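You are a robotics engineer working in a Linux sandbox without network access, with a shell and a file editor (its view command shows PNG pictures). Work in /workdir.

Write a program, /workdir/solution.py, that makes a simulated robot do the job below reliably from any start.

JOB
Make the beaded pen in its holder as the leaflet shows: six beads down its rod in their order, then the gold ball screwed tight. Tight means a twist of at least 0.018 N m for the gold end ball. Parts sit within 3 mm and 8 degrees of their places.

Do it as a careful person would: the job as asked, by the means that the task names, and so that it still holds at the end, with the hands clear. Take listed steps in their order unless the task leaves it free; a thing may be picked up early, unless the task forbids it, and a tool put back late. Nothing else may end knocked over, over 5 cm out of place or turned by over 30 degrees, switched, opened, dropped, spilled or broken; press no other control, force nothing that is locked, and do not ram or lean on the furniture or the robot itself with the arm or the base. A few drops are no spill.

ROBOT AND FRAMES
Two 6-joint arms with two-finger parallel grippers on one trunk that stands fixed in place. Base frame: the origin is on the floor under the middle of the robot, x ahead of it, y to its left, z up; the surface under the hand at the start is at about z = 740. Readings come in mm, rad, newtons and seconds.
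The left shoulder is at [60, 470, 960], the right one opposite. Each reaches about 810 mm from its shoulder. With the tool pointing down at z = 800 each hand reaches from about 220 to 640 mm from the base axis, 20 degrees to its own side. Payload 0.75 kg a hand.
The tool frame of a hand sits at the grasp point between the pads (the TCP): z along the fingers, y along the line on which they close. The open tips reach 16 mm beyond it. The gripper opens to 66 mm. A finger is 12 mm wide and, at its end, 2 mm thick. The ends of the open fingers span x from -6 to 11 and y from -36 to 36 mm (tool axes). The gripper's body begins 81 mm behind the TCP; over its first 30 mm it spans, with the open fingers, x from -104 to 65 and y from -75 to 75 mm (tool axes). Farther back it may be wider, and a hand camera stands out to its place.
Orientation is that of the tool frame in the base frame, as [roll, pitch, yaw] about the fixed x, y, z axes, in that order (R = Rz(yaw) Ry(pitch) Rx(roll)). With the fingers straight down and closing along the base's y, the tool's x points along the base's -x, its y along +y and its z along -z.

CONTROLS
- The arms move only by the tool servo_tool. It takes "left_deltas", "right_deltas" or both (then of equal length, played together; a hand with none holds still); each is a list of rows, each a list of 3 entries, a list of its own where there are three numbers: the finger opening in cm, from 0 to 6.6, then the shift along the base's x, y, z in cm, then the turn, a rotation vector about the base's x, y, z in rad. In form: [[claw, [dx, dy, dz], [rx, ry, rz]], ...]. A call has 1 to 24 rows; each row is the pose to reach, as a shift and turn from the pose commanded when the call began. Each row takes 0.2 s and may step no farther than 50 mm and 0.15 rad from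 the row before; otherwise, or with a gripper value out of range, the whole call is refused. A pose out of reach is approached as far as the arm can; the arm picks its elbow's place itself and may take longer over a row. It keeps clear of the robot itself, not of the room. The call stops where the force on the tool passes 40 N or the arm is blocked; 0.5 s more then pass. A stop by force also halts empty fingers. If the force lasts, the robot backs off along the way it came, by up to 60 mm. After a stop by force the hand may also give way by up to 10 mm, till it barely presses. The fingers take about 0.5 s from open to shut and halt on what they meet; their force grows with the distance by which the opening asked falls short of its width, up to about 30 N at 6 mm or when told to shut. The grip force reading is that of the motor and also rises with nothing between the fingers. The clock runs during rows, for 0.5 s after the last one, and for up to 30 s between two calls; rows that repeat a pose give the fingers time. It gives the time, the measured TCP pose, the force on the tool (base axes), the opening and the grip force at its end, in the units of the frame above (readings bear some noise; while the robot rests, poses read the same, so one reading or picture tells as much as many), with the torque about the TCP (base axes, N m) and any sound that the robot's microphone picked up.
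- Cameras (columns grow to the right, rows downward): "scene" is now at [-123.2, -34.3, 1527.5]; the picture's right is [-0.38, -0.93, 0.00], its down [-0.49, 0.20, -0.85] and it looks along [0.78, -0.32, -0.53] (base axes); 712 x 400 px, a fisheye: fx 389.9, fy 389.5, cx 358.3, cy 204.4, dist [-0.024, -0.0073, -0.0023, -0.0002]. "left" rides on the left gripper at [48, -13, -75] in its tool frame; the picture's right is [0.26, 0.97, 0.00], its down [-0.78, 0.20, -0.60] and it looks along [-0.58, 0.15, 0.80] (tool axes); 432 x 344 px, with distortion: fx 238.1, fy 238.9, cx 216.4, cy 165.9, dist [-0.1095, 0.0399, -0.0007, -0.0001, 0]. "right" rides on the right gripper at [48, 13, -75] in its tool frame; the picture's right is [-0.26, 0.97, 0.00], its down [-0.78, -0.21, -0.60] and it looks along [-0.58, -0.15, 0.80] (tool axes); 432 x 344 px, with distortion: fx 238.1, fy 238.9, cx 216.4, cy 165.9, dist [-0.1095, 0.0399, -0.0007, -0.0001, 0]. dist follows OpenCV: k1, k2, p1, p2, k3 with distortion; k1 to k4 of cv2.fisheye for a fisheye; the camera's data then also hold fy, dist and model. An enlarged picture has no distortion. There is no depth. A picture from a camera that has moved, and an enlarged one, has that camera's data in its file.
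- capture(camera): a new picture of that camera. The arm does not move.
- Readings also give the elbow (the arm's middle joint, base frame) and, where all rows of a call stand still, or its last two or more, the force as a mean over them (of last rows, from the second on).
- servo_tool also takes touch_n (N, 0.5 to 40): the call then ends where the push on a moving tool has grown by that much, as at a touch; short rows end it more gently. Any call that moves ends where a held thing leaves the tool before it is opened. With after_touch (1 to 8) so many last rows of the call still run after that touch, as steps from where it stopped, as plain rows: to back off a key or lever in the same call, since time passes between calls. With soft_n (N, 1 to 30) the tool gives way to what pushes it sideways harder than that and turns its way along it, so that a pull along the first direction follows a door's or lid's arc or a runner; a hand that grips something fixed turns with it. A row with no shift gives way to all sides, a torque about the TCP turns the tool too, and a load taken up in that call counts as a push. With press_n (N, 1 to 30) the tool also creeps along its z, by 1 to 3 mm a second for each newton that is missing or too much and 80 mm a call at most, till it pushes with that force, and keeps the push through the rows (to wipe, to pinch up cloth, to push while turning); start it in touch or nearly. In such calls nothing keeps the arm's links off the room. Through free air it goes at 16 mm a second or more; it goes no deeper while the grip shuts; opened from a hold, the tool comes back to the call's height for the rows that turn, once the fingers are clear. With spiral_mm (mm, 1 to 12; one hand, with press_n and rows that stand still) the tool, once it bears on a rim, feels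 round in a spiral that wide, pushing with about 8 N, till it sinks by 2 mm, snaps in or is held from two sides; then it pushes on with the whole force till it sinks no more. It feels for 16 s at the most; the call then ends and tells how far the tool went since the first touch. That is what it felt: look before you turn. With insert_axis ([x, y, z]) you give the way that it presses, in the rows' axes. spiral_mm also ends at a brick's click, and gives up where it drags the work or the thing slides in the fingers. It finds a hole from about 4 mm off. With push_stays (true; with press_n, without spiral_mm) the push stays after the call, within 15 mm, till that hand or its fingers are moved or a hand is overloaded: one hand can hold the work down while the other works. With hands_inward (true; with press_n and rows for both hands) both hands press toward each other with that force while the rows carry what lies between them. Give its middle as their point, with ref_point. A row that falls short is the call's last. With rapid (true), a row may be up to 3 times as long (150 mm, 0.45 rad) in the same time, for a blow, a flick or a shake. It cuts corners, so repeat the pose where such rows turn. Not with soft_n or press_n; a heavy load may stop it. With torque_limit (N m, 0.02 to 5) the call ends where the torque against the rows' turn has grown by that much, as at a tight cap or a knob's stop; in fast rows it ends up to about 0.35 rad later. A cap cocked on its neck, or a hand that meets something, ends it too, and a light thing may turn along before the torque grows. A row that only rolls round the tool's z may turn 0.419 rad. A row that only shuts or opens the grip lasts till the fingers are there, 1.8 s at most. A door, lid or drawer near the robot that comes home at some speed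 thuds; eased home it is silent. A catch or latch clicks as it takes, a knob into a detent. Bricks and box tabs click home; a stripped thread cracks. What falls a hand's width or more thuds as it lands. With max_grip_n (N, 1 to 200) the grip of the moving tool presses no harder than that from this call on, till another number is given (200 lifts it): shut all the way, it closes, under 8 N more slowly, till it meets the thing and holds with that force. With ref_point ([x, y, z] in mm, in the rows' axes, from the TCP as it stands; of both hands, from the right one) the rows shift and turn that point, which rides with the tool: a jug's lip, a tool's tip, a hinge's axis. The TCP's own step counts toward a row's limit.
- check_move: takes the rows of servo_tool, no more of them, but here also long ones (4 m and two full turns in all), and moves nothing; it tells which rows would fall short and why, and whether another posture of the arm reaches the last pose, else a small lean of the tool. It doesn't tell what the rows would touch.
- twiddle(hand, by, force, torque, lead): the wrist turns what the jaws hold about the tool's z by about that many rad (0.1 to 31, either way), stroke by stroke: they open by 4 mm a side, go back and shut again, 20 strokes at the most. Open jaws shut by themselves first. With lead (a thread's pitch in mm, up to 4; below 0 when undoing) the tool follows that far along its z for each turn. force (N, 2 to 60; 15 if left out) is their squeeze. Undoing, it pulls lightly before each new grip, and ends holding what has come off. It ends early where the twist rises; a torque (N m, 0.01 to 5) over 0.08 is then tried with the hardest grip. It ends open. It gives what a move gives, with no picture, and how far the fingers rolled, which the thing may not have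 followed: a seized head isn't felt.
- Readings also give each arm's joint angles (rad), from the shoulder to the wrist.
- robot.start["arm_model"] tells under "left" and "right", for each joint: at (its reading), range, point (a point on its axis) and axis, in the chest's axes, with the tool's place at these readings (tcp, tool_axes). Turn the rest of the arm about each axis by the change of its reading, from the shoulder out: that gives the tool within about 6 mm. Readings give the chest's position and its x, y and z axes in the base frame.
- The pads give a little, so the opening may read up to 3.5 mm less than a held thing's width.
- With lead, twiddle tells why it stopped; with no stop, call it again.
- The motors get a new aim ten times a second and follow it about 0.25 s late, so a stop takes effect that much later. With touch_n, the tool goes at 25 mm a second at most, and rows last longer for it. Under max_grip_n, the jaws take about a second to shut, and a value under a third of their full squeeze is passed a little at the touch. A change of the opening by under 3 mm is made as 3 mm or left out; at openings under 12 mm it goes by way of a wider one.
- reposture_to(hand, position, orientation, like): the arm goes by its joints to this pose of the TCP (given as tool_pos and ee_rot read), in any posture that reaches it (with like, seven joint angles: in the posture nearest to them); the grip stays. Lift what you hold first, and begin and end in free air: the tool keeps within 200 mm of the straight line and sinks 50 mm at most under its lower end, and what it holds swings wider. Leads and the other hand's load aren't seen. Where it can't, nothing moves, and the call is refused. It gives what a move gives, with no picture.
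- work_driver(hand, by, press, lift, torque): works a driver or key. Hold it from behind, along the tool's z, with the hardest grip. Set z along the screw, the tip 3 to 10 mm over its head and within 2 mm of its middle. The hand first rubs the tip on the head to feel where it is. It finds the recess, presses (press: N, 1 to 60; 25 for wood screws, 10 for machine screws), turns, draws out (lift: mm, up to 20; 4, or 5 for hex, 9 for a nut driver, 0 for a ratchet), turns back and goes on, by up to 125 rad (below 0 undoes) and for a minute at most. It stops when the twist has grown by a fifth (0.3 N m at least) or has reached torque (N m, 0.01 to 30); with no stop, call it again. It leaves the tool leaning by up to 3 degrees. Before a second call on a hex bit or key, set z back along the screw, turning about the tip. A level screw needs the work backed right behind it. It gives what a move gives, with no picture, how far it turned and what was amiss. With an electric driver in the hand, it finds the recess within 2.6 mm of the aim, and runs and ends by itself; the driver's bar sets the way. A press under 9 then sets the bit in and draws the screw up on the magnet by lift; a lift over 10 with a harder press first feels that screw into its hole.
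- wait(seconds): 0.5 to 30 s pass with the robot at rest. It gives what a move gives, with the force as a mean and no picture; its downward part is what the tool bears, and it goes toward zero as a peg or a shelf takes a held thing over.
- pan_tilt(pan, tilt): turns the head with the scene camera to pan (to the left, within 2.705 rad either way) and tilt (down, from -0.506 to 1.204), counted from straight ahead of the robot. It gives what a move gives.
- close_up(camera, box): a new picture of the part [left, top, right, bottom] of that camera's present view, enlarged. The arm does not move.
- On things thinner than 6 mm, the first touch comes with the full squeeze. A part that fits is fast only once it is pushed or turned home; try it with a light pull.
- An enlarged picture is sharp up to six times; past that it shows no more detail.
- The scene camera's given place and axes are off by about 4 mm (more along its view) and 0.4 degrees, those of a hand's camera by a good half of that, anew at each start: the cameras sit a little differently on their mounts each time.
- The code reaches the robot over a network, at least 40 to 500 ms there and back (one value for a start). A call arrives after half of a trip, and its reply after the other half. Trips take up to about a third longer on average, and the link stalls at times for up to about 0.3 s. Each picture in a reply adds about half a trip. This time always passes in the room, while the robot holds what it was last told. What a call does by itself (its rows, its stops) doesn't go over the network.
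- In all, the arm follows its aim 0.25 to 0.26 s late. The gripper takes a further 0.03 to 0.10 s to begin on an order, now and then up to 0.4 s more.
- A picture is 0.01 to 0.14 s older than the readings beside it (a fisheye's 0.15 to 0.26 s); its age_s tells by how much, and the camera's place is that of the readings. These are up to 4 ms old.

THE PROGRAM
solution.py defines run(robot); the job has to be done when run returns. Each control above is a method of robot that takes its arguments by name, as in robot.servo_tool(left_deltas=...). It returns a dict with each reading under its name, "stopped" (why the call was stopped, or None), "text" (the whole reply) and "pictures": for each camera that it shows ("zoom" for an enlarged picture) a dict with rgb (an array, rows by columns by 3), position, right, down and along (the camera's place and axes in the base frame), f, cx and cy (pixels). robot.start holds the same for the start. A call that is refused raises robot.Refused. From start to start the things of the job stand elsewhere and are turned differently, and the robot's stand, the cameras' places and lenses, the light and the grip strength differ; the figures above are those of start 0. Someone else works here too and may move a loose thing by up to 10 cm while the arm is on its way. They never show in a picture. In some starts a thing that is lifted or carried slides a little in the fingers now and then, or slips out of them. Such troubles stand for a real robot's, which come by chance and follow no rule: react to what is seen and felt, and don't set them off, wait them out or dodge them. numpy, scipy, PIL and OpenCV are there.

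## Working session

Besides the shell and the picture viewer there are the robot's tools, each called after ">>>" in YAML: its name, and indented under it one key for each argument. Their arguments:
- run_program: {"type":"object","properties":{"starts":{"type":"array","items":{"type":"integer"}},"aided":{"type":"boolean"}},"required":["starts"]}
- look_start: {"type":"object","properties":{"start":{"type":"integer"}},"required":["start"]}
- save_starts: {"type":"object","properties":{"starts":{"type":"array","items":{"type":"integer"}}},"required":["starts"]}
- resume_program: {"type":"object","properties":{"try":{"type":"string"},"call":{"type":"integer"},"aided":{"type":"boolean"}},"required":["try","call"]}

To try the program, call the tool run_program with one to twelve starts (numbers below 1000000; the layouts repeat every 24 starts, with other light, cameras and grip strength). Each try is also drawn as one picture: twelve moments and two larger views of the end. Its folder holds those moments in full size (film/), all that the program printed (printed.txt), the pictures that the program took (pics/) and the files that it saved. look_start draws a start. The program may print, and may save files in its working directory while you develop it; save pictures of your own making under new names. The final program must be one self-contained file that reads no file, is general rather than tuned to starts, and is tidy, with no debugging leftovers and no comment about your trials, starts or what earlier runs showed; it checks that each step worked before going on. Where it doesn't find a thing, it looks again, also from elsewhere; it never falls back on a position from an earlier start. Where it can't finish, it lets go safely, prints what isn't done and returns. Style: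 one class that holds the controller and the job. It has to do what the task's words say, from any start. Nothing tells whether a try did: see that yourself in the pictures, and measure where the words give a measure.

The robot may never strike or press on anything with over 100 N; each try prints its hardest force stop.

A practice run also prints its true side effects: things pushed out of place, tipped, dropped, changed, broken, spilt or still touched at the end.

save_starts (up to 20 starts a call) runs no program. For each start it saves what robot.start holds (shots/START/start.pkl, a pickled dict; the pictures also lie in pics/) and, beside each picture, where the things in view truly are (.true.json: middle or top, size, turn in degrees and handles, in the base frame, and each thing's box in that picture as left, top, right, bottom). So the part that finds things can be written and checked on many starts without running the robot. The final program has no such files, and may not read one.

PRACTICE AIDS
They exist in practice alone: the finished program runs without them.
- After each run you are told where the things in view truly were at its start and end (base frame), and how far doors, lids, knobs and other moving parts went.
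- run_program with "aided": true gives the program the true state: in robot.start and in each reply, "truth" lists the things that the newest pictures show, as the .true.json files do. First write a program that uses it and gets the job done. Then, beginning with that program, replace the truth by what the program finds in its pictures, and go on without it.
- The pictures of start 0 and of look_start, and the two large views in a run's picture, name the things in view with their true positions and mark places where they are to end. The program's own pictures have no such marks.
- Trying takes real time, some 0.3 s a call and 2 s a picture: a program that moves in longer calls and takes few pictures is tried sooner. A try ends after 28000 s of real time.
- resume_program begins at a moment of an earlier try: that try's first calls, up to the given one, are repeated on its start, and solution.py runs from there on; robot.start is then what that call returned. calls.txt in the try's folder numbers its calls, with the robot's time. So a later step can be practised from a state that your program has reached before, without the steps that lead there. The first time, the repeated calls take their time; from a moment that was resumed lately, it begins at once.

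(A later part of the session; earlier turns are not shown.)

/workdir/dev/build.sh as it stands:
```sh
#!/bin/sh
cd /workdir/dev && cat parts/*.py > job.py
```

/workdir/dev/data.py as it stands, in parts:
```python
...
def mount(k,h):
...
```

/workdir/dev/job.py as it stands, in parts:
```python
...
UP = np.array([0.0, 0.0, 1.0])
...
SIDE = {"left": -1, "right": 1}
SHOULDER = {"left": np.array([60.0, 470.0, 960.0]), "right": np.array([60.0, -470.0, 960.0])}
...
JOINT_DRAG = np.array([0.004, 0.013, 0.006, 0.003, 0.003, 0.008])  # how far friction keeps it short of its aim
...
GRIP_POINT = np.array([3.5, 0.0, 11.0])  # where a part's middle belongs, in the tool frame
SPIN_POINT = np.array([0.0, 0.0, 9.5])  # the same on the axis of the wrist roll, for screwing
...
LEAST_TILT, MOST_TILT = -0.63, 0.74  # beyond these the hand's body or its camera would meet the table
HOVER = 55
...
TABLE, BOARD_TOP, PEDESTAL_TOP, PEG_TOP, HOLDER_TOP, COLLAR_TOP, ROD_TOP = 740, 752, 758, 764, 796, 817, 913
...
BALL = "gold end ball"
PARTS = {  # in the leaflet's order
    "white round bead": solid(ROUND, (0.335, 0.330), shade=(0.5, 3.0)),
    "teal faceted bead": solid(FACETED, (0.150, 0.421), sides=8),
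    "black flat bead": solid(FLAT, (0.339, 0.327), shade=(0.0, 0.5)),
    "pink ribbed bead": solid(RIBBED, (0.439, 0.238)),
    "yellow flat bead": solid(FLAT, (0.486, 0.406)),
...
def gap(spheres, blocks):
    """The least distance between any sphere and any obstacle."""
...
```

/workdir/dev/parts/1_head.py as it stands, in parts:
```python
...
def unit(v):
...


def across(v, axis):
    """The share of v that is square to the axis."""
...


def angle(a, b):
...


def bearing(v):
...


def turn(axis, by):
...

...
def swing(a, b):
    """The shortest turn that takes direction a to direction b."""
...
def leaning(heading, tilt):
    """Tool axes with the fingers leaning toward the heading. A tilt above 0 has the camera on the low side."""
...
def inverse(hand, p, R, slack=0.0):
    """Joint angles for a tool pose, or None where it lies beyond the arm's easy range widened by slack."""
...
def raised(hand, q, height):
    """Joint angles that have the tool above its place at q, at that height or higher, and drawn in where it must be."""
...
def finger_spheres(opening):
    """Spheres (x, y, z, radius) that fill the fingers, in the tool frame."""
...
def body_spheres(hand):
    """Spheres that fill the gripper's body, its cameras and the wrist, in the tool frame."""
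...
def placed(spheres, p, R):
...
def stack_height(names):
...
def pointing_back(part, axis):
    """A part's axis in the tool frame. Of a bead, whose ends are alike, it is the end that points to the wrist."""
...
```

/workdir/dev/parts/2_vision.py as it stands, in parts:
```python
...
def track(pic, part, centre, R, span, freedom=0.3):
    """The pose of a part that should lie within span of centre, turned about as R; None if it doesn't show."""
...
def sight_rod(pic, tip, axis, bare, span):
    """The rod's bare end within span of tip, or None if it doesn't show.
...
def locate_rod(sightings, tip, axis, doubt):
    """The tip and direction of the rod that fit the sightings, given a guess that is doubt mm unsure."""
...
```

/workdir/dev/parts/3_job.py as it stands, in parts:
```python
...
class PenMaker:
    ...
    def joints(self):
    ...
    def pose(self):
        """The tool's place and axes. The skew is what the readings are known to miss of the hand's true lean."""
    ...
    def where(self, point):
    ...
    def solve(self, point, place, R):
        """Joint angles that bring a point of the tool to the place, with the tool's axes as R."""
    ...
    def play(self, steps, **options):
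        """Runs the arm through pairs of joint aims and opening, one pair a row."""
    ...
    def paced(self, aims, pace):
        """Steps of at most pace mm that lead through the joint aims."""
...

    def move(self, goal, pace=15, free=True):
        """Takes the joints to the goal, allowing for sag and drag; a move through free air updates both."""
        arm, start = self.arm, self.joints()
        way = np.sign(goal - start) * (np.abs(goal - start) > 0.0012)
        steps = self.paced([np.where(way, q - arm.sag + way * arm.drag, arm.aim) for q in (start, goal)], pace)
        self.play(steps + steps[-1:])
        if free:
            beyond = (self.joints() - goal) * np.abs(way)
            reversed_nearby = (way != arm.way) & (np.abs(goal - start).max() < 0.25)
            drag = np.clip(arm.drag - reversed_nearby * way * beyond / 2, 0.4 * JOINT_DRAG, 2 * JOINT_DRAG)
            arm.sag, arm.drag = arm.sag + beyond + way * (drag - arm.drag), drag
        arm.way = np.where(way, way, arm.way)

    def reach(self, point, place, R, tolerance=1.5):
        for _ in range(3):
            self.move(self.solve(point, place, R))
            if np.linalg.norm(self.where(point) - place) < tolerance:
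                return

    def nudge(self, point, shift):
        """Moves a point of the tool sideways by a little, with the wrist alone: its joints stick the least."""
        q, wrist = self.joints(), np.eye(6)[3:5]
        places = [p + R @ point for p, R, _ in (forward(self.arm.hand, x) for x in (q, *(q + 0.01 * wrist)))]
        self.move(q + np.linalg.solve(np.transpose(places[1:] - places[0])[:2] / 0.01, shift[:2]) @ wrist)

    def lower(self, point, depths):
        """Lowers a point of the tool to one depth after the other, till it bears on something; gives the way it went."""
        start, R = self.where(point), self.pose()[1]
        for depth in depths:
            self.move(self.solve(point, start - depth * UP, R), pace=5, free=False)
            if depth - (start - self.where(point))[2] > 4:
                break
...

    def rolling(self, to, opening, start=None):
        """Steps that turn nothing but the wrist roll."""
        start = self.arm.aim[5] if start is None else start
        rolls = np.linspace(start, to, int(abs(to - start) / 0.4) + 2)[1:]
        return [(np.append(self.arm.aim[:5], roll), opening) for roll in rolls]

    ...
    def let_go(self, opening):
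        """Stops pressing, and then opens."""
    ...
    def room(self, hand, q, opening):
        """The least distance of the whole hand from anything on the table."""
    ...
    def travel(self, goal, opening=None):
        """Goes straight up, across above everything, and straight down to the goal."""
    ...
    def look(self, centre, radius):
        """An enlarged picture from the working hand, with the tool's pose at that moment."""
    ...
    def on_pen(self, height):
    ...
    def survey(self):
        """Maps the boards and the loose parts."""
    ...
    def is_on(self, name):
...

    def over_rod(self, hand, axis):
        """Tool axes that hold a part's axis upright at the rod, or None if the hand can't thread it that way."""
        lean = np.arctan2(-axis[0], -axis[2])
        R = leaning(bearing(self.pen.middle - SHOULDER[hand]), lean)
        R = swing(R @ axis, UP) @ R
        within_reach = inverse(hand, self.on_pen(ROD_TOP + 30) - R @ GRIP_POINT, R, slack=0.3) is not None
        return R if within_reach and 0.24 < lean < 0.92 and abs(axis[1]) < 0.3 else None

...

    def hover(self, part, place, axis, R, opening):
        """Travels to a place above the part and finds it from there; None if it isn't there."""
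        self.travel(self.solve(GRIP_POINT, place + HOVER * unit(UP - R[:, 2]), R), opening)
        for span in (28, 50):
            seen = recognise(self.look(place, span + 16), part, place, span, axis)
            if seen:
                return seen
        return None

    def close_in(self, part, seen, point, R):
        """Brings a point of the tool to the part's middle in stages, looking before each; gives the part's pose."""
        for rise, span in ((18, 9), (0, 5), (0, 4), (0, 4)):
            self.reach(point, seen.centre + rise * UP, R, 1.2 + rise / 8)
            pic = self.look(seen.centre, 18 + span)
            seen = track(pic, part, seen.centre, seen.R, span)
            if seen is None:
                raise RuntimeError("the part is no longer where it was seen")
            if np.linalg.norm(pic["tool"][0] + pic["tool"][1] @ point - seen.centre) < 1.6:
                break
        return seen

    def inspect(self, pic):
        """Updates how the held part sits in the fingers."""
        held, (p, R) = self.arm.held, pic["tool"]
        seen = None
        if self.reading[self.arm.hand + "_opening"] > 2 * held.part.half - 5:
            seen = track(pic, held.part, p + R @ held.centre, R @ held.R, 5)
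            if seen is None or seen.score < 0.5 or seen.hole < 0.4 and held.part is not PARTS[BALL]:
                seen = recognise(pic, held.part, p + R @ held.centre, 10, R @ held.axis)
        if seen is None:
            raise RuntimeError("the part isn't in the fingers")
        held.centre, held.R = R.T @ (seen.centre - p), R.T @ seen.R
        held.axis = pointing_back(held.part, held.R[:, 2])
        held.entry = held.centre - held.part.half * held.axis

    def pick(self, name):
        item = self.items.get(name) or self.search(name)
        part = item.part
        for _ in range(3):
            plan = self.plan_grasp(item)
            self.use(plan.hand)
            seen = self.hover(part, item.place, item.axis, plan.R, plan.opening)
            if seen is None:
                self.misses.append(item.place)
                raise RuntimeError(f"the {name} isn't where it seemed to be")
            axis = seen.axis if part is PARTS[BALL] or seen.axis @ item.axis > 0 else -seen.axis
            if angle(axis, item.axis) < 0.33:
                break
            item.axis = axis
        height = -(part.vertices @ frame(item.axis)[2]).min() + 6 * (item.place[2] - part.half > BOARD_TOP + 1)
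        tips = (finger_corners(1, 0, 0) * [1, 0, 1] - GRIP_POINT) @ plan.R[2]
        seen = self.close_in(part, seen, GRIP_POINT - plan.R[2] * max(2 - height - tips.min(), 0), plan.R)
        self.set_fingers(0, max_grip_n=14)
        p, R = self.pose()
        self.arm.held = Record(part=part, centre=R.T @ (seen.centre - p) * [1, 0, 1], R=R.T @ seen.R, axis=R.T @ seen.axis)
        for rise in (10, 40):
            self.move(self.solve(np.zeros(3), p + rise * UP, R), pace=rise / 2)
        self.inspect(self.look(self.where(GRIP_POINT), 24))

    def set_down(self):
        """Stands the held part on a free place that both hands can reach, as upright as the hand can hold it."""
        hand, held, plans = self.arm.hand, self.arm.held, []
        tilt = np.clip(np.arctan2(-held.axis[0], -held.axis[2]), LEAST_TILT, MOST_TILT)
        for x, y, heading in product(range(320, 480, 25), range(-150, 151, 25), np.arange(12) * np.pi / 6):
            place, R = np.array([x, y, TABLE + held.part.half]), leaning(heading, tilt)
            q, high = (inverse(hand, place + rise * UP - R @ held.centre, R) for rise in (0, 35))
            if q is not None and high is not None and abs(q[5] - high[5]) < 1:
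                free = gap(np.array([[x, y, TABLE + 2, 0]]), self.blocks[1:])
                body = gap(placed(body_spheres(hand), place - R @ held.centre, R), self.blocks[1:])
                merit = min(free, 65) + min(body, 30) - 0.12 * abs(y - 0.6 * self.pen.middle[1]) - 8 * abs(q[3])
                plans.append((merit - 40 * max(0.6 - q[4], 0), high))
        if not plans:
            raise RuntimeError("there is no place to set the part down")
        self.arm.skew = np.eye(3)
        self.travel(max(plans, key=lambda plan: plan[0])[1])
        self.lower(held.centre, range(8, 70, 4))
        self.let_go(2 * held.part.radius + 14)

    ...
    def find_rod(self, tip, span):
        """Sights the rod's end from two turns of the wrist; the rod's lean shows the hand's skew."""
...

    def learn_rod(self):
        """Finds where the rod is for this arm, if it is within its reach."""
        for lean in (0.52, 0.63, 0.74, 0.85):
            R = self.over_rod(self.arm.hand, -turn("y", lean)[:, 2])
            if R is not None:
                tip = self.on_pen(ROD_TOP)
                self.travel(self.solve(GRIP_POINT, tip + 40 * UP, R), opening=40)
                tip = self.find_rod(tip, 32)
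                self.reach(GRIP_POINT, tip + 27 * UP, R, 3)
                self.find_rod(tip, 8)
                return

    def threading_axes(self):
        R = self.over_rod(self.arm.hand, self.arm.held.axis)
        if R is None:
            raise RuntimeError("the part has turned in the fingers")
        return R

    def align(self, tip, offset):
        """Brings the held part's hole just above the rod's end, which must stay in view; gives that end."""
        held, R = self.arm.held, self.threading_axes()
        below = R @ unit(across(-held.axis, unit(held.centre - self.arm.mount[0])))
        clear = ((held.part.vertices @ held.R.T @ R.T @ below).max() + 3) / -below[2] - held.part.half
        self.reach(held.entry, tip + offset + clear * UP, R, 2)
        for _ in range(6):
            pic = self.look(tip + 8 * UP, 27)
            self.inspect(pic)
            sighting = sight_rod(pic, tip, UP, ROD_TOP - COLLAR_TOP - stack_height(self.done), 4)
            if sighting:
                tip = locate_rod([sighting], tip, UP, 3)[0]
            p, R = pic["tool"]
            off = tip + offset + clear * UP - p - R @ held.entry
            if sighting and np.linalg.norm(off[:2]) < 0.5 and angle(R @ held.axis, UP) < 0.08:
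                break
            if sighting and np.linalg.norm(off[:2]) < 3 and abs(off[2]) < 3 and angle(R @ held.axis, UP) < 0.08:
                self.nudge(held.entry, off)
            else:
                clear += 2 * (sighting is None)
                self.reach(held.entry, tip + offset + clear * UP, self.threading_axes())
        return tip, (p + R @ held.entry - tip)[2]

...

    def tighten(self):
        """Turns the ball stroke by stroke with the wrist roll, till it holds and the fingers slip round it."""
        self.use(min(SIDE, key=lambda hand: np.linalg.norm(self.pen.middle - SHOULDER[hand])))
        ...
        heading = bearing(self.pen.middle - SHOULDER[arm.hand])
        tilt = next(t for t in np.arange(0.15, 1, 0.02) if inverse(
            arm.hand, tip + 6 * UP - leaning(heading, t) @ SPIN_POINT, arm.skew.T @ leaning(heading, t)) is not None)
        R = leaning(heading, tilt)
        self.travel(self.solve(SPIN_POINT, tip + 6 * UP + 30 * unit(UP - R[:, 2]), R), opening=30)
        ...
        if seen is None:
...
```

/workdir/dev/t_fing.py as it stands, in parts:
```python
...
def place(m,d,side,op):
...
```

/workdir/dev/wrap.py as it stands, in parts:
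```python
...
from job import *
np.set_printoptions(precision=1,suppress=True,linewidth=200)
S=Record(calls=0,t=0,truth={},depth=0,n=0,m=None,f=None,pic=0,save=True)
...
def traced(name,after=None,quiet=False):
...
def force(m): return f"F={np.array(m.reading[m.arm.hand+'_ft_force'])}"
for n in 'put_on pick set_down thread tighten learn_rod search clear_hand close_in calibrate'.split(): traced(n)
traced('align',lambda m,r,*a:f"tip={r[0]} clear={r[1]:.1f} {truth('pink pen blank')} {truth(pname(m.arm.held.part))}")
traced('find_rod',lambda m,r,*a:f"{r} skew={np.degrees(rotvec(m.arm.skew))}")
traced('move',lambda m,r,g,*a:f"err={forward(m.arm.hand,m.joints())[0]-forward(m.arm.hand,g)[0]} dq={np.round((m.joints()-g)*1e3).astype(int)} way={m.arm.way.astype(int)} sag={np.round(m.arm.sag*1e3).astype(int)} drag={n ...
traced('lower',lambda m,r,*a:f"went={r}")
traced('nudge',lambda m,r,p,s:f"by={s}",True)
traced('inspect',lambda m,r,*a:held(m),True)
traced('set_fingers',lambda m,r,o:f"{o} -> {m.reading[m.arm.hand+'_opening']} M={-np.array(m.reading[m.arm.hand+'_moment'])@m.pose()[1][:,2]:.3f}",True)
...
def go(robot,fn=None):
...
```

```bash
cd /workdir
python3 - <<'E'
import re
p='/workdir/dev/parts/3_job.py'; s=open(p).read()
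def sub(a,b,new):
    global s
    i=s.index(a); j=s.index(b,i); s=s[:i]+new+s[j:]
sub('    def move(self','    def rolling(','''    def move(self, goal, pace=15, free=True):
        """Takes the joints to the goal, allowing for sag and drag; a move through free air refines both."""
        arm, start = self.arm, self.joints()
        way = np.sign(goal - start) * (np.abs(goal - start) > 0.0012)
        steps = self.paced([np.where(way, q - arm.sag + way * arm.drag, arm.aim) for q in (start, goal)], pace)
        self.play(steps + steps[-1:])
        if free:
            beyond, far = (self.joints() - goal) * np.abs(way), np.abs(goal - start).max() > 0.25
            turned_back = (way != arm.way) & (not far)
            arm.sag = arm.sag + beyond * np.where(turned_back | far, 0.35, 0.55)
            arm.drag = np.clip(arm.drag - 0.25 * turned_back * way * beyond, 0.4 * JOINT_DRAG, 2 * JOINT_DRAG)
        arm.way = np.where(way, way, arm.way)

    def reach(self, point, place, R, sideways=2.0, upward=2.5):
        """Brings a point of the tool to the place. Each move scatters a little, so it may take several."""
        for _ in range(6):
            self.move(self.solve(point, place, R))
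            off = self.where(point) - place
            if np.linalg.norm(off[:2]) < sideways and abs(off[2]) < upward:
                return
            if angle(self.pose()[1][:, 2], R[:, 2]) < 0.012:
                R = self.pose()[1]

    def lower(self, point, top, R, depths):
        """Lowers a point of the tool to one depth below top after the other, till it bears on something."""
        for depth in depths:
            self.move(self.solve(point, top - depth * UP, R), pace=5, free=False)
            if depth - (top - self.where(point))[2] > 5:
                return

''')
sub('    def over_rod(','    def hover(','''    def over_rod(self, hand, axis, skew=np.eye(3)):
        """Tool axes that hold a part's axis upright at the rod, and the elbow's bend there (0 if it can't be done).

        An arm with a straighter elbow moves less exactly.
        """
        lean = np.arctan2(-axis[0], -axis[2])
        R = leaning(bearing(self.pen.middle - SHOULDER[hand]), lean)
        R = swing(R @ axis, UP) @ R
        q = inverse(hand, self.on_pen(ROD_TOP + 20) - R @ GRIP_POINT, skew.T @ R, slack=0.3)
        return R, q[2] if q is not None and 0.2 < lean < 0.95 and abs(axis[1]) < 0.3 else 0

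    def plan_grasp(self, item):
        """The hand, tool axes and opening that have the most room round the part and suit what comes next."""
        part, plans = item.part, []
        foot = item.place[2] - part.half
        others = [b for b in self.blocks if b[-1] > foot + 1 and np.hypot(*(b[:2] - item.place[:2])) > 9]
        upright = abs(item.axis[2]) > 0.94
        headings = np.arange(24) * np.pi / 12 + bearing(item.axis)
        tilts = np.radians((22, 27, 32, 37, 42) if upright else (-36, -28, -15, 0, 15, 28, 36, 42))
        for hand, heading, tilt in product(SIDE, headings, tilts):
            R = leaning(heading, tilt)
            p, axis = item.place - R @ GRIP_POINT, pointing_back(part, R.T @ item.axis)
            q, high = inverse(hand, p, R), inverse(hand, p + HOVER * unit(UP - R[:, 2]), R)
            if q is None or high is None or abs(axis[1]) > 0.27 or abs(q[5] - high[5]) > 1:
                continue
            lean = np.arctan2(-axis[0], -axis[2])
            merit = np.interp(self.over_rod(hand, axis)[1], (0.68, 0.8, 1.05), (0, 6, 8)) + 7 * min(q[2], 1)
            merit -= 20 * max(lean - MOST_TILT, LEAST_TILT - lean, 0) + 15 * abs(axis[1])
            merit -= 5 * abs(tilt - 0.56) * upright + 1.2 * abs(q[3]) + 0.5 * abs(q[5]) + 4 * max(0.6 - q[4], 0)
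            merit -= 0.5 * max(18 - gap(placed(body_spheres(hand), p, R), self.blocks), 0)
            merit -= 0.3 * max(28 - min(self.room(hand, x, 40) for x in (high, raised(hand, high, 940))), 0)
            for margin in (7, 5, 3.5):
                opening = 2 * (part.radius + margin)
                free = min(gap(placed(finger_spheres(opening), p, R), others), 7)
                plans.append(Record(hand=hand, R=R, opening=opening,
                                    merit=merit + free + 2 * min(free - 2, 0) + 0.6 * margin))
        if not plans:
            raise RuntimeError(f"the {item.name} is out of reach")
        return max(plans, key=lambda plan: plan.merit)

''')
sub('    def close_in(','    def inspect(','''    def close_in(self, part, seen, point, R):
        """Brings a point of the tool to the part's middle in stages, looking before each; gives the part's pose."""
        for rise, span in ((18, 9), (0, 5), (0, 4), (0, 4)):
            self.reach(point, seen.centre + rise * UP, R, 1.3 + rise / 8, 1.3 + rise / 6)
            pic = self.look(seen.centre, 18 + span)
            seen = track(pic, part, seen.centre, seen.R, span)
            if seen is None:
                raise RuntimeError("the part is no longer where it was seen")
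            if np.abs((seen.centre - pic["tool"][0]) @ pic["tool"][1] - point).max() < 1.8:
                break
        return seen

''')
s=s.replace("max_grip_n=14","max_grip_n=20")
s=s.replace("plans.append((merit - 40 * max(0.6 - q[4], 0), high))","plans.append(Record(merit=merit - 40 * max(0.6 - q[4], 0), high=high, top=place + 35 * UP, R=R))")
s=s.replace('''        self.travel(max(plans, key=lambda plan: plan[0])[1])
        self.lower(held.centre, range(8, 70, 4))
''','''        plan = max(plans, key=lambda plan: plan.merit)
        self.travel(plan.high)
        self.lower(held.centre, plan.top, plan.R, range(10, 70, 4))
''')
sub('    def learn_rod(','    def tighten(','''    def learn_rod(self):
        """Finds where the rod is for this arm, if it is within its reach."""
        for lean, least_bend in ((0.52, 0.9), (0.63, 0.9), (0.74, 0.9), (0.8, 0.6)):
            R, bend = self.over_rod(self.arm.hand, -turn("y", lean)[:, 2])
            if bend > least_bend:
                tip = self.on_pen(ROD_TOP)
                self.travel(self.solve(GRIP_POINT, tip + 40 * UP, R), opening=40)
                self.find_rod(tip, 32)
                return

    def threading_axes(self):
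        """Tool axes that hold the held part upright at the rod, or None if this hand can't."""
        R, bend = self.over_rod(self.arm.hand, self.arm.held.axis, self.arm.rod[1] if self.arm.rod else np.eye(3))
        return R if bend > 0.6 else None

    def align(self, tip):
        """Brings the held part's hole just above the rod's end, which must stay in view; gives that end."""
        held, bare = self.arm.held, ROD_TOP - COLLAR_TOP - stack_height(self.done)
        for more in (0, 2, 4):
            R = self.threading_axes()
            if R is None:
                raise RuntimeError("the part has turned in the fingers")
            below = R @ unit(across(-held.axis, unit(held.centre - self.arm.mount[0])))
            clear = ((held.part.vertices @ held.R.T @ R.T @ below).max() + 4) / -below[2] - held.part.half + more
            self.reach(held.entry, tip + clear * UP, R, 1.5, 2)
            pic = self.look(tip + 8 * UP, 27)
            self.inspect(pic)
            sighting = sight_rod(pic, tip, UP, bare, 4)
            if sighting:
                tip = locate_rod([sighting], tip, UP, 3)[0]
                if angle(R @ held.axis, UP) < 0.06:
                    break
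        return tip, R

    def thread(self):
        """Lowers the held part on to the rod, and lets go once the rod is inside it."""
        arm, held = self.arm, self.arm.held
        ball, bare = held.part is PARTS[BALL], ROD_TOP - COLLAR_TOP - stack_height(self.done)
        tip, arm.skew = arm.rod or (self.on_pen(ROD_TOP + 12), np.eye(3))
        self.travel(self.solve(held.entry, tip + 20 * UP, self.threading_axes()))
        for ahead in (0, 0, 1.7, -1.7, 3.2, -3.2):
            tip, R = self.align(self.find_rod(tip, 12 if arm.rod else 35))
            top = tip + ahead * unit(across(R[:, 2], UP))
            self.reach(held.entry, top + 4 * UP, R, 0.9, 2.5)
            self.lower(held.entry, top, R, (1, 4, 6.5) if ball else np.linspace(3, min(bare - 5, 30), 5))
            self.inspect(self.look(self.where(GRIP_POINT), 24))
            went = self.where(held.entry) - tip
            if np.linalg.norm(went[:2]) < 4.5 and went[2] < (-0.8 if ball else -8):
                self.let_go(2 * held.part.radius + 14)
                return
            self.reach(held.entry, tip + 18 * UP, R, 4, 4)
        raise RuntimeError("the part won't go on the rod")

    def put_on(self, name):
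        """Takes the part to the rod; if it can't be threaded as it was picked up, it is first set down better."""
        for _ in range(4):
            self.survey()
            self.pick(name)
            if self.threading_axes() is not None:
                self.thread()
                if self.is_on(name):
                    return
                raise RuntimeError(f"the {name} doesn't sit on the rod")
            self.set_down()
        raise RuntimeError(f"the {name} can't be taken the right way up")

''')
s=s.replace('''        tilt = next(t for t in np.arange(0.15, 1, 0.02) if inverse(
            arm.hand, tip + 6 * UP - leaning(heading, t) @ SPIN_POINT, arm.skew.T @ leaning(heading, t)) is not None)
''','''        tilt = next((t for t in np.arange(0.21, 0.8, 0.02)
                     if self.over_rod(arm.hand, -turn("y", t)[:, 2], arm.skew)[1] > 0.68), 0.8)
''')
open(p,'w').write(s)
p='/workdir/dev/wrap.py'; s=open(p).read()
s=s.replace('''traced('lower',lambda m,r,*a:f"went={r}")
traced('nudge',lambda m,r,p,s:f"by={s}",True)
''','''traced('lower',lambda m,r,pt,top,*a:f"went={m.where(pt)-top}")
''').replace('''tip={r[0]} clear={r[1]:.1f} ''','''tip={r[0]} off={m.where(m.arm.held.entry)-r[0]} elbow={m.joints()[2]} ''')
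s=s.replace(''' way={m.arm.way.astype(int)} sag={np.round(m.arm.sag*1e3).astype(int)} drag={np.round(m.arm.drag*1e3).astype(int)} {force(m)}"''',''' {''.join('-0+'[int(w)+1] for w in m.arm.way)} sag={np.round(m.arm.sag[:5]*1e3).astype(int)} drag={np.round(m.arm.drag[:3]*1e3).astype(int)}"''')
s=s.replace("np.set_printoptions(precision=1,suppress=True,linewidth=200)","np.set_printoptions(linewidth=200,formatter={'float':lambda x:f'{x:.1f}','int':str})")
open(p,'w').write(s)
E
sh dev/build.sh; cat > solution.py <<'E'
import sys; sys.path.insert(0,'/workdir/dev')
import wrap
def run(robot):
    wrap.go(robot)
E
```

```text
(no output)
```

>>> run_program:
  starts: [2]
  aided: true

```text
start 2: the program ran to its end; ended at 364 s after 275 calls; force stops 0; side effects: none; picture: runs/025_start2/film.png
truly, at the start (base frame, mm): white round bead middle [574.0, 86.0, 748.0], turned -33.0 degrees; teal faceted bead middle [415.0, 234.0, 747.0], turned 158.0 degrees; black flat bead middle [533.0, -154.0, 763.0], turned -64.0 degrees; pink ribbed bead middle [651.0, 104.0, 751.0], turned 24.0 degrees; yellow flat bead middle [470.0, -155.0, 763.0], turned -64.0 degrees; gold end ball middle [412.0, 198.0, 748.0], turned -9.0 degrees; pink pen blank middle [525.0, 10.0, 829.0], turned -90.0 degrees; bead board middle [520.0, -191.0, 752.0], turned -64.0 degrees; red round bead middle [519.0, -252.0, 766.0], turned -64.0 degrees; green ribbed bead middle [557.0, -203.0, 769.0], turned -64.0 degrees; bead board middle [525.0, 195.0, 752.0], turned -90.0 degrees; blue faceted bead middle [553.0, 222.0, 765.0], turned -90.0 degrees
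truly, at the end (base frame, mm): white round bead middle [525.0, 9.0, 825.0], turned -23.0 degrees; teal faceted bead middle [525.0, 9.0, 841.0], turned 49.0 degrees; black flat bead middle [525.0, 10.0, 854.0], turned 22.0 degrees; pink ribbed bead middle [525.0, 9.0, 869.0], turned 12.0 degrees; yellow flat bead middle [469.0, -157.0, 763.0], turned -63.0 degrees; purple round bead middle [478.0, 60.0, 748.0], turned -136.0 degrees; gold end ball middle [412.0, 198.0, 748.0], turned -9.0 degrees; white supply box middle [600.0, 510.0, 767.0], turned -87.0 degrees; brown supply box middle [610.0, -490.0, 767.0], turned -94.0 degrees; red round bead middle [518.0, -253.0, 766.0], turned -63.0 degrees; blue faceted bead middle [553.0, 222.0, 765.0], turned -90.0 degrees; green ribbed bead middle [555.0, -204.0, 769.0], turned -63.0 degrees; bead board middle [525.0, 195.0, 752.0], turned -90.0 degrees; bead board middle [518.0, -192.0, 752.0], turned -63.0 degrees
Setback: the pink ribbed bead doesn't sit on the rod
Setback: the pink ribbed bead is out of reach
Setback: the pink ribbed bead is out of reach
Setback: the pink ribbed bead is out of reach
Setback: the pink ribbed bead is out of reach
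Setback: the pink ribbed bead is out of reach
Not done (the pink ribbed bead is out of reach): the pink ribbed bead isn't on the rod; the yellow flat bead isn't on the rod; the purple round bead isn't on the rod; the gold end ball isn't on the rod; the ball isn't screwed tight
calls 275 t 338 cpu 77
```

```bash
cd /workdir; ls; ls runs | tail -5; ls runs/025_start2 runs/025_start2/dbg | head -120; wc dev/parts/*
```

```text
dev
pics
runs
shots
solution.py
start0
022_start2
023_start0
023_start2
024_start0
025_start2
runs/025_start2:
calls.txt
dbg
film
film.png
log.txt
pics
printed.txt
solution.py

runs/025_start2/dbg:
001.pkl
001_22_rod.jpg
002.pkl
002_24_rod.jpg
003.pkl
003_31_rod.jpg
004.pkl
004_33_rod.jpg
005.pkl
005_41_recog_whit.jpg
006.pkl
006_44_track_whit.jpg
007.pkl
007_46_track_whit.jpg
008.pkl
008_49_track_whit.jpg
009.pkl
009_53_track_whit.jpg
010.pkl
010_57_rod.jpg
011.pkl
011_59_rod.jpg
012.pkl
012_62_track_whit.jpg
013.pkl
013_62_rod.jpg
014.pkl
014_73_track_whit.jpg
015.pkl
015_78_track_whit.jpg
016.pkl
016_83_recog_teal.jpg
017.pkl
017_85_track_teal.jpg
018.pkl
018_87_track_teal.jpg
019.pkl
019_91_track_teal.jpg
020.pkl
020_96_rod.jpg
021.pkl
021_98_rod.jpg
022.pkl
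022_101_track_teal.jpg
023.pkl
023_101_rod.jpg
024.pkl
024_104_track_teal.jpg
025.pkl
025_104_rod.jpg
026.pkl
026_113_track_teal.jpg
027.pkl
027_116_rod.jpg
028.pkl
028_118_rod.jpg
029.pkl
029_121_track_teal.jpg
030.pkl
030_121_rod.jpg
031.pkl
031_127_track_teal.jpg
032.pkl
032_130_rod.jpg
033.pkl
033_132_rod.jpg
034.pkl
034_137_track_teal.jpg
035.pkl
035_137_rod.jpg
036.pkl
036_143_track_teal.jpg
037.pkl
037_146_rod.jpg
038.pkl
038_148_rod.jpg
039.pkl
039_151_track_teal.jpg
040.pkl
040_151_rod.jpg
041.pkl
041_155_track_teal.jpg
042.pkl
042_158_rod.jpg
043.pkl
043_160_rod.jpg
044.pkl
044_164_track_teal.jpg
045.pkl
045_164_rod.jpg
046.pkl
046_171_track_teal.jpg
047.pkl
047_176_track_teal.jpg
048.pkl
048_181_recog_blac.jpg
049.pkl
049_183_track_blac.jpg
050.pkl
050_190_track_blac.jpg
051.pkl
051_192_track_blac.jpg
052.pkl
052_196_track_blac.jpg
053.pkl
053_200_rod.jpg
054.pkl
054_202_rod.jpg
055.pkl
  233  1592 10480 dev/parts/1_head.py
  399  3047 21761 dev/parts/2_vision.py
  549  3410 29010 dev/parts/3_job.py
 1181  8049 61251 total
```

```bash
cd /workdir; cat dev/parts/1_head.py
```

```text
"""Threads six beads on the rod of a pen that stands in its holder, and screws the gold end ball on.

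Lengths are in mm and angles in rad. The scene camera gives a rough map of the table. Whatever needs
precision is measured by the working hand's own camera, relative to that hand's fingers.
"""
from itertools import combinations, product
from types import SimpleNamespace as Record

import cv2
import numpy as np
from scipy.ndimage import gaussian_filter1d
from scipy.spatial.transform import Rotation

UP = np.array([0.0, 0.0, 1.0])

# The arms. Joints: waist, shoulder, elbow, forearm roll, wrist pitch, wrist roll.
SIDE = {"left": -1, "right": 1}
SHOULDER = {"left": np.array([60.0, 470.0, 960.0]), "right": np.array([60.0, -470.0, 960.0])}
UPPER_ARM, FOREARM, HAND, ELBOW_KINK = 305.85, 300.0, 199.7, 0.196
JOINT_LOW = np.array([-2.9, -1.2, 0.53, -2.6, 0.25, -2.95])
JOINT_HIGH = np.array([2.9, 1.19, 2.6, 2.6, 2.1, 2.95])
JOINT_SAG = np.array([0, 0.021, 0.011, 0, 0.002, 0])  # how far gravity draws a joint beyond its aim
JOINT_DRAG = np.array([0.004, 0.013, 0.006, 0.003, 0.003, 0.008])  # how far friction keeps it short of its aim
PARKED = np.array([0.15, -0.05, 1.45, 0.0, 1.3, 0.0])
ROLL = np.array([0, 0, 0, 0, 0, 1.0])
GRIP_POINT = np.array([3.5, 0.0, 11.0])  # where a part's middle belongs, in the tool frame
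SPIN_POINT = np.array([0.0, 0.0, 9.5])  # the same on the axis of the wrist roll, for screwing
CAMERA_POINT = {"left": np.array([48, -12.7, -75]), "right": np.array([48, 12.7, -75])}
LEAST_TILT, MOST_TILT = -0.63, 0.74  # beyond these the hand's body or its camera would meet the table
HOVER = 55
CIRCLE = np.array([(np.cos(a), np.sin(a)) for a in np.arange(90) * np.pi / 45])
CAMERA_AXES = ("right", "down", "along")

# The work.
TABLE, BOARD_TOP, PEDESTAL_TOP, PEG_TOP, HOLDER_TOP, COLLAR_TOP, ROD_TOP = 740, 752, 758, 764, 796, 817, 913
BOARD_SIZE, PLATE_SIZE = (104, 160), (62, 100)
PEGS = np.array([(28, 27), (28, -27), (-28, 54), (-28, 0), (-28, -54)], float)
ROD_RADIUS, MOUTH_RADIUS = 1.35, 3.1
TILES = np.array([(480, 260, 745), (480, -180, 745)], float)  # middles of the two views that cover the table
WOOD = Record(tint=(0.425, 0.338), shade=(0.7, 1.8))
STEEL = Record(tint=(0.342, 0.333), shade=(0.55, 0.95))
HOLDER = Record(tint=(0.433, 0.317), shade=(0.2, 0.62))


def solid(profile, tint, shade=(0.1, 2.0), sides=32):
    """A turned part, from the (radius, height) corners of its profile, its chromaticity and its range of brightness."""
    angles = np.arange(sides) * 2 * np.pi / sides
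    vertices = np.array([(r * np.cos(a), r * np.sin(a), z) for r, z in profile for a in angles])
    size = np.mean([max(r * np.cos(a) + z * np.sin(a) for r, z in profile) for a in np.linspace(0, np.pi / 2, 10)])
    radius, half = np.max(profile, 0)
    return Record(vertices=vertices, radius=radius, half=half, size=size, sides=sides, tint=tint, shade=shade)


def mirrored(*corners):
    return [(r, side * z) for r, z in corners for side in (-1, 1)]


ROUND = mirrored(*[(np.sqrt(9.5**2 - z**2), z) for z in (0.9, 2.7, 4.4, 5.9, 7.3, 8.5)])
FLAT = mirrored((9.5, 3.05), (4.4, 5))
FACETED = mirrored((10.5, 4.6), (5.3, 7.5))
RIBBED = mirrored((12, 2.4), (10.9, 5.5), (8.9, 8.5), (4.2, 10.5))
BALL = "gold end ball"
PARTS = {  # in the leaflet's order
    "white round bead": solid(ROUND, (0.335, 0.330), shade=(0.5, 3.0)),
    "teal faceted bead": solid(FACETED, (0.150, 0.421), sides=8),
    "black flat bead": solid(FLAT, (0.339, 0.327), shade=(0.0, 0.5)),
    "pink ribbed bead": solid(RIBBED, (0.439, 0.238)),
    "yellow flat bead": solid(FLAT, (0.486, 0.406)),
    "purple round bead": solid(ROUND, (0.324, 0.215)),
    BALL: solid([(4.4, -8), (8, -4.5), (8, 3.7), (6.15, 7.1), (4, 8)], (0.445, 0.361), shade=(0.15, 3.0)),
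}
SPARES = {
    "blue faceted bead": solid(FACETED, (0.205, 0.282), sides=8),
    "red round bead": solid(ROUND, (0.572, 0.206)),
    "green ribbed bead": solid(RIBBED, (0.272, 0.469)),
}


# ---------------------------------------------------------------- geometry

def unit(v):
    return np.asarray(v, float) / np.linalg.norm(v, axis=-1, keepdims=True)


def across(v, axis):
    """The share of v that is square to the axis."""
    return v - axis * (v @ axis)


def angle(a, b):
    return np.arccos(np.clip(a @ b, -1, 1))


def bearing(v):
    return np.arctan2(v[1], v[0])


def turn(axis, by):
    c, s = np.cos(by), np.sin(by)
    return np.array({"x": [[1, 0, 0], [0, c, -s], [0, s, c]], "y": [[c, 0, s], [0, 1, 0], [-s, 0, c]],
                     "z": [[c, -s, 0], [s, c, 0], [0, 0, 1]]}[axis], float)


def rotvec(R):
    return Rotation.from_matrix(R).as_rotvec()


def frame(axis, sideways=(0.3, 0.9, 0.1)):
    """Axes with z along the axis and y as near to sideways as can be."""
    y = unit(across(np.asarray(sideways, float), axis))
    return np.c_[np.cross(y, axis), y, axis]


def swing(a, b):
    """The shortest turn that takes direction a to direction b."""
    return Rotation.from_rotvec(np.cross(a, b) / np.sinc(angle(a, b) / np.pi)).as_matrix()


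def leaning(heading, tilt):
    """Tool axes with the fingers leaning toward the heading. A tilt above 0 has the camera on the low side."""
    return turn("z", heading) @ turn("y", -tilt) @ np.diag([-1.0, 1.0, -1.0])


def forward(hand, q):
    """The tool's place and axes, and the elbow's place."""
    s = SIDE[hand]
    waist = turn("z", s * q[0])
    fore = waist @ turn("y", q[1] + q[2] - np.pi / 2)
    elbow = SHOULDER[hand] + waist @ turn("y", q[1] + ELBOW_KINK) @ UP * UPPER_ARM
    R = fore @ turn("x", s * q[3]) @ turn("y", q[4]) @ turn("x", s * q[5]) @ turn("y", np.pi / 2)
    return elbow + FOREARM * fore[:, 0] + HAND * R[:, 2], R, elbow


def inverse(hand, p, R, slack=0.0):
    """Joint angles for a tool pose, or None where it lies beyond the arm's easy range widened by slack."""
    wrist = p - HAND * R[:, 2] - SHOULDER[hand]
    span = np.linalg.norm(wrist)
    if not 150 < span < UPPER_ARM + FOREARM:
        return None
    bend = np.pi - np.arccos((UPPER_ARM**2 + FOREARM**2 - span**2) / (2 * UPPER_ARM * FOREARM))
    lift = np.arccos(wrist[2] / span) - np.arccos((UPPER_ARM**2 + span**2 - FOREARM**2) / (2 * UPPER_ARM * span))
    M = (turn("z", bearing(wrist)) @ turn("y", lift + bend - np.pi / 2)).T @ R
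    twist, flex = np.arctan2(M[1, 2], -M[2, 2]), np.arccos(np.clip(M[0, 2], -1, 1))
    N = (turn("x", twist) @ turn("y", flex)).T @ M
    s = SIDE[hand]
    q = np.array([s * bearing(wrist), lift - ELBOW_KINK, bend + ELBOW_KINK, s * twist, flex,
                  s * np.arctan2(N[1, 0], -N[2, 0])])
    room = slack * np.array([0.1, 0.02, 0.2, 0.3, 0.12, 0.08])
    return q if np.all(q > JOINT_LOW - room) and np.all(q < JOINT_HIGH + room) else None


def raised(hand, q, height):
    """Joint angles that have the tool above its place at q, at that height or higher, and drawn in where it must be."""
    p, R, _ = forward(hand, q)
    if p[2] >= height:
        return q
    wrist = p + (height - p[2]) * UP - HAND * R[:, 2] - SHOULDER[hand]
    wrist[:2] *= min(1, np.sqrt(596**2 - wrist[2] ** 2) / np.linalg.norm(wrist[:2]))
    high = inverse(hand, SHOULDER[hand] + wrist + HAND * R[:, 2], R, slack=99)
    return np.clip(np.unwrap([q, high], axis=0)[1], JOINT_LOW, JOINT_HIGH)


def finger_corners(side, opening, length):
    """Corners of the wedge that ends a finger, in the tool frame."""
    corners = []
    for back in (0, length):
        for x, z in ((8.99 + 0.2 * back, 15.7 - back), (-0.85 - 0.349 * back, min(15.25, 15.7 - back))):
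            corners += [(x, side * (opening / 2 + y), z) for y in (0.098 * back - 0.12, 0.443 * back + 1.59)]
    return np.array(corners)


def finger_spheres(opening):
    """Spheres (x, y, z, radius) that fill the fingers, in the tool frame."""
    spheres = []
    for back in (1, 5, 10, 17, 26, 38, 52, 66):
        r = min(1 + 0.23 * back, 13)
        spread = max(6 + 0.28 * back - r, 0)
        spheres += [(3.5 + i * spread, side * (opening / 2 + r), 16 - back, r) for i in (-1, 0, 1) for side in (-1, 1)]
    return np.array(spheres)


def body_spheres(hand):
    """Spheres that fill the gripper's body, its cameras and the wrist, in the tool frame."""
    spheres = [(3 + x, y, -93, 17) for x in (-7, 7) for y in range(-60, 61, 20)]
    spheres += [(48, 13 * SIDE[hand], -75, 15), (30, 10 * SIDE[hand], -85, 9), (-45, 0, -125, 18)]
    spheres += [(x, y, z, 20) for x, z in ((-72, -120), (-96, -108)) for y in (-7, 7)]
    return np.array(spheres + [(0, 0, z, 34) for z in (-122, -148, -174, -200)], float)


def placed(spheres, p, R):
    return np.c_[p + spheres[:, :3] @ R.T, spheres[:, 3]]


def block(middle, top, size=(0, 0), yaw=0.0, radius=0.0):
    """An obstacle: an upright prism over a rectangle that is widened by a radius."""
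    return middle[0], middle[1], size[0] / 2, size[1] / 2, yaw, radius, top


def gap(spheres, blocks):
    """The least distance between any sphere and any obstacle."""
    x, y, half_x, half_y, yaw, radius, top = np.asarray(blocks, float).T
    dx, dy = spheres[:, :1] - x, spheres[:, 1:2] - y
    a = np.abs(dx * np.cos(yaw) + dy * np.sin(yaw)) - half_x
    b = np.abs(dy * np.cos(yaw) - dx * np.sin(yaw)) - half_y
    beside = np.hypot(np.maximum(a, 0), np.maximum(b, 0)) + np.minimum(np.maximum(a, b), 0) - radius
    above = spheres[:, 2:3] - top
    apart = np.hypot(np.maximum(beside, 0), np.maximum(above, 0)) + np.minimum(np.maximum(beside, above), 0)
    return float((apart - spheres[:, 3:]).min())


def pegs(board):
    return board.middle[:2] + PEGS @ turn("z", board.yaw)[:2, :2].T


def resting_place(spot, boards):
    """Where a part that is seen along a line of sight has its middle: on a peg, on a board or on the table."""
    on_peg, on_board, on_table = (at_height(spot.origin, spot.sight, floor + spot.part.half)
                                  for floor in (PEDESTAL_TOP, BOARD_TOP, TABLE))
    for board in boards:
        if np.linalg.norm(pegs(board) - on_peg[:2], axis=1).min() < 9:
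            return on_peg
        if np.all(np.abs((on_board - board.middle) @ turn("z", board.yaw))[:2] < np.array(BOARD_SIZE) / 2 - 2):
            return on_board
    return on_table


def stack_height(names):
    return sum(2 * PARTS[name].half for name in names)


def pointing_back(part, axis):
    """A part's axis in the tool frame. Of a bead, whose ends are alike, it is the end that points to the wrist."""
    return axis if part is PARTS[BALL] or axis[2] < 0 else -axis
```

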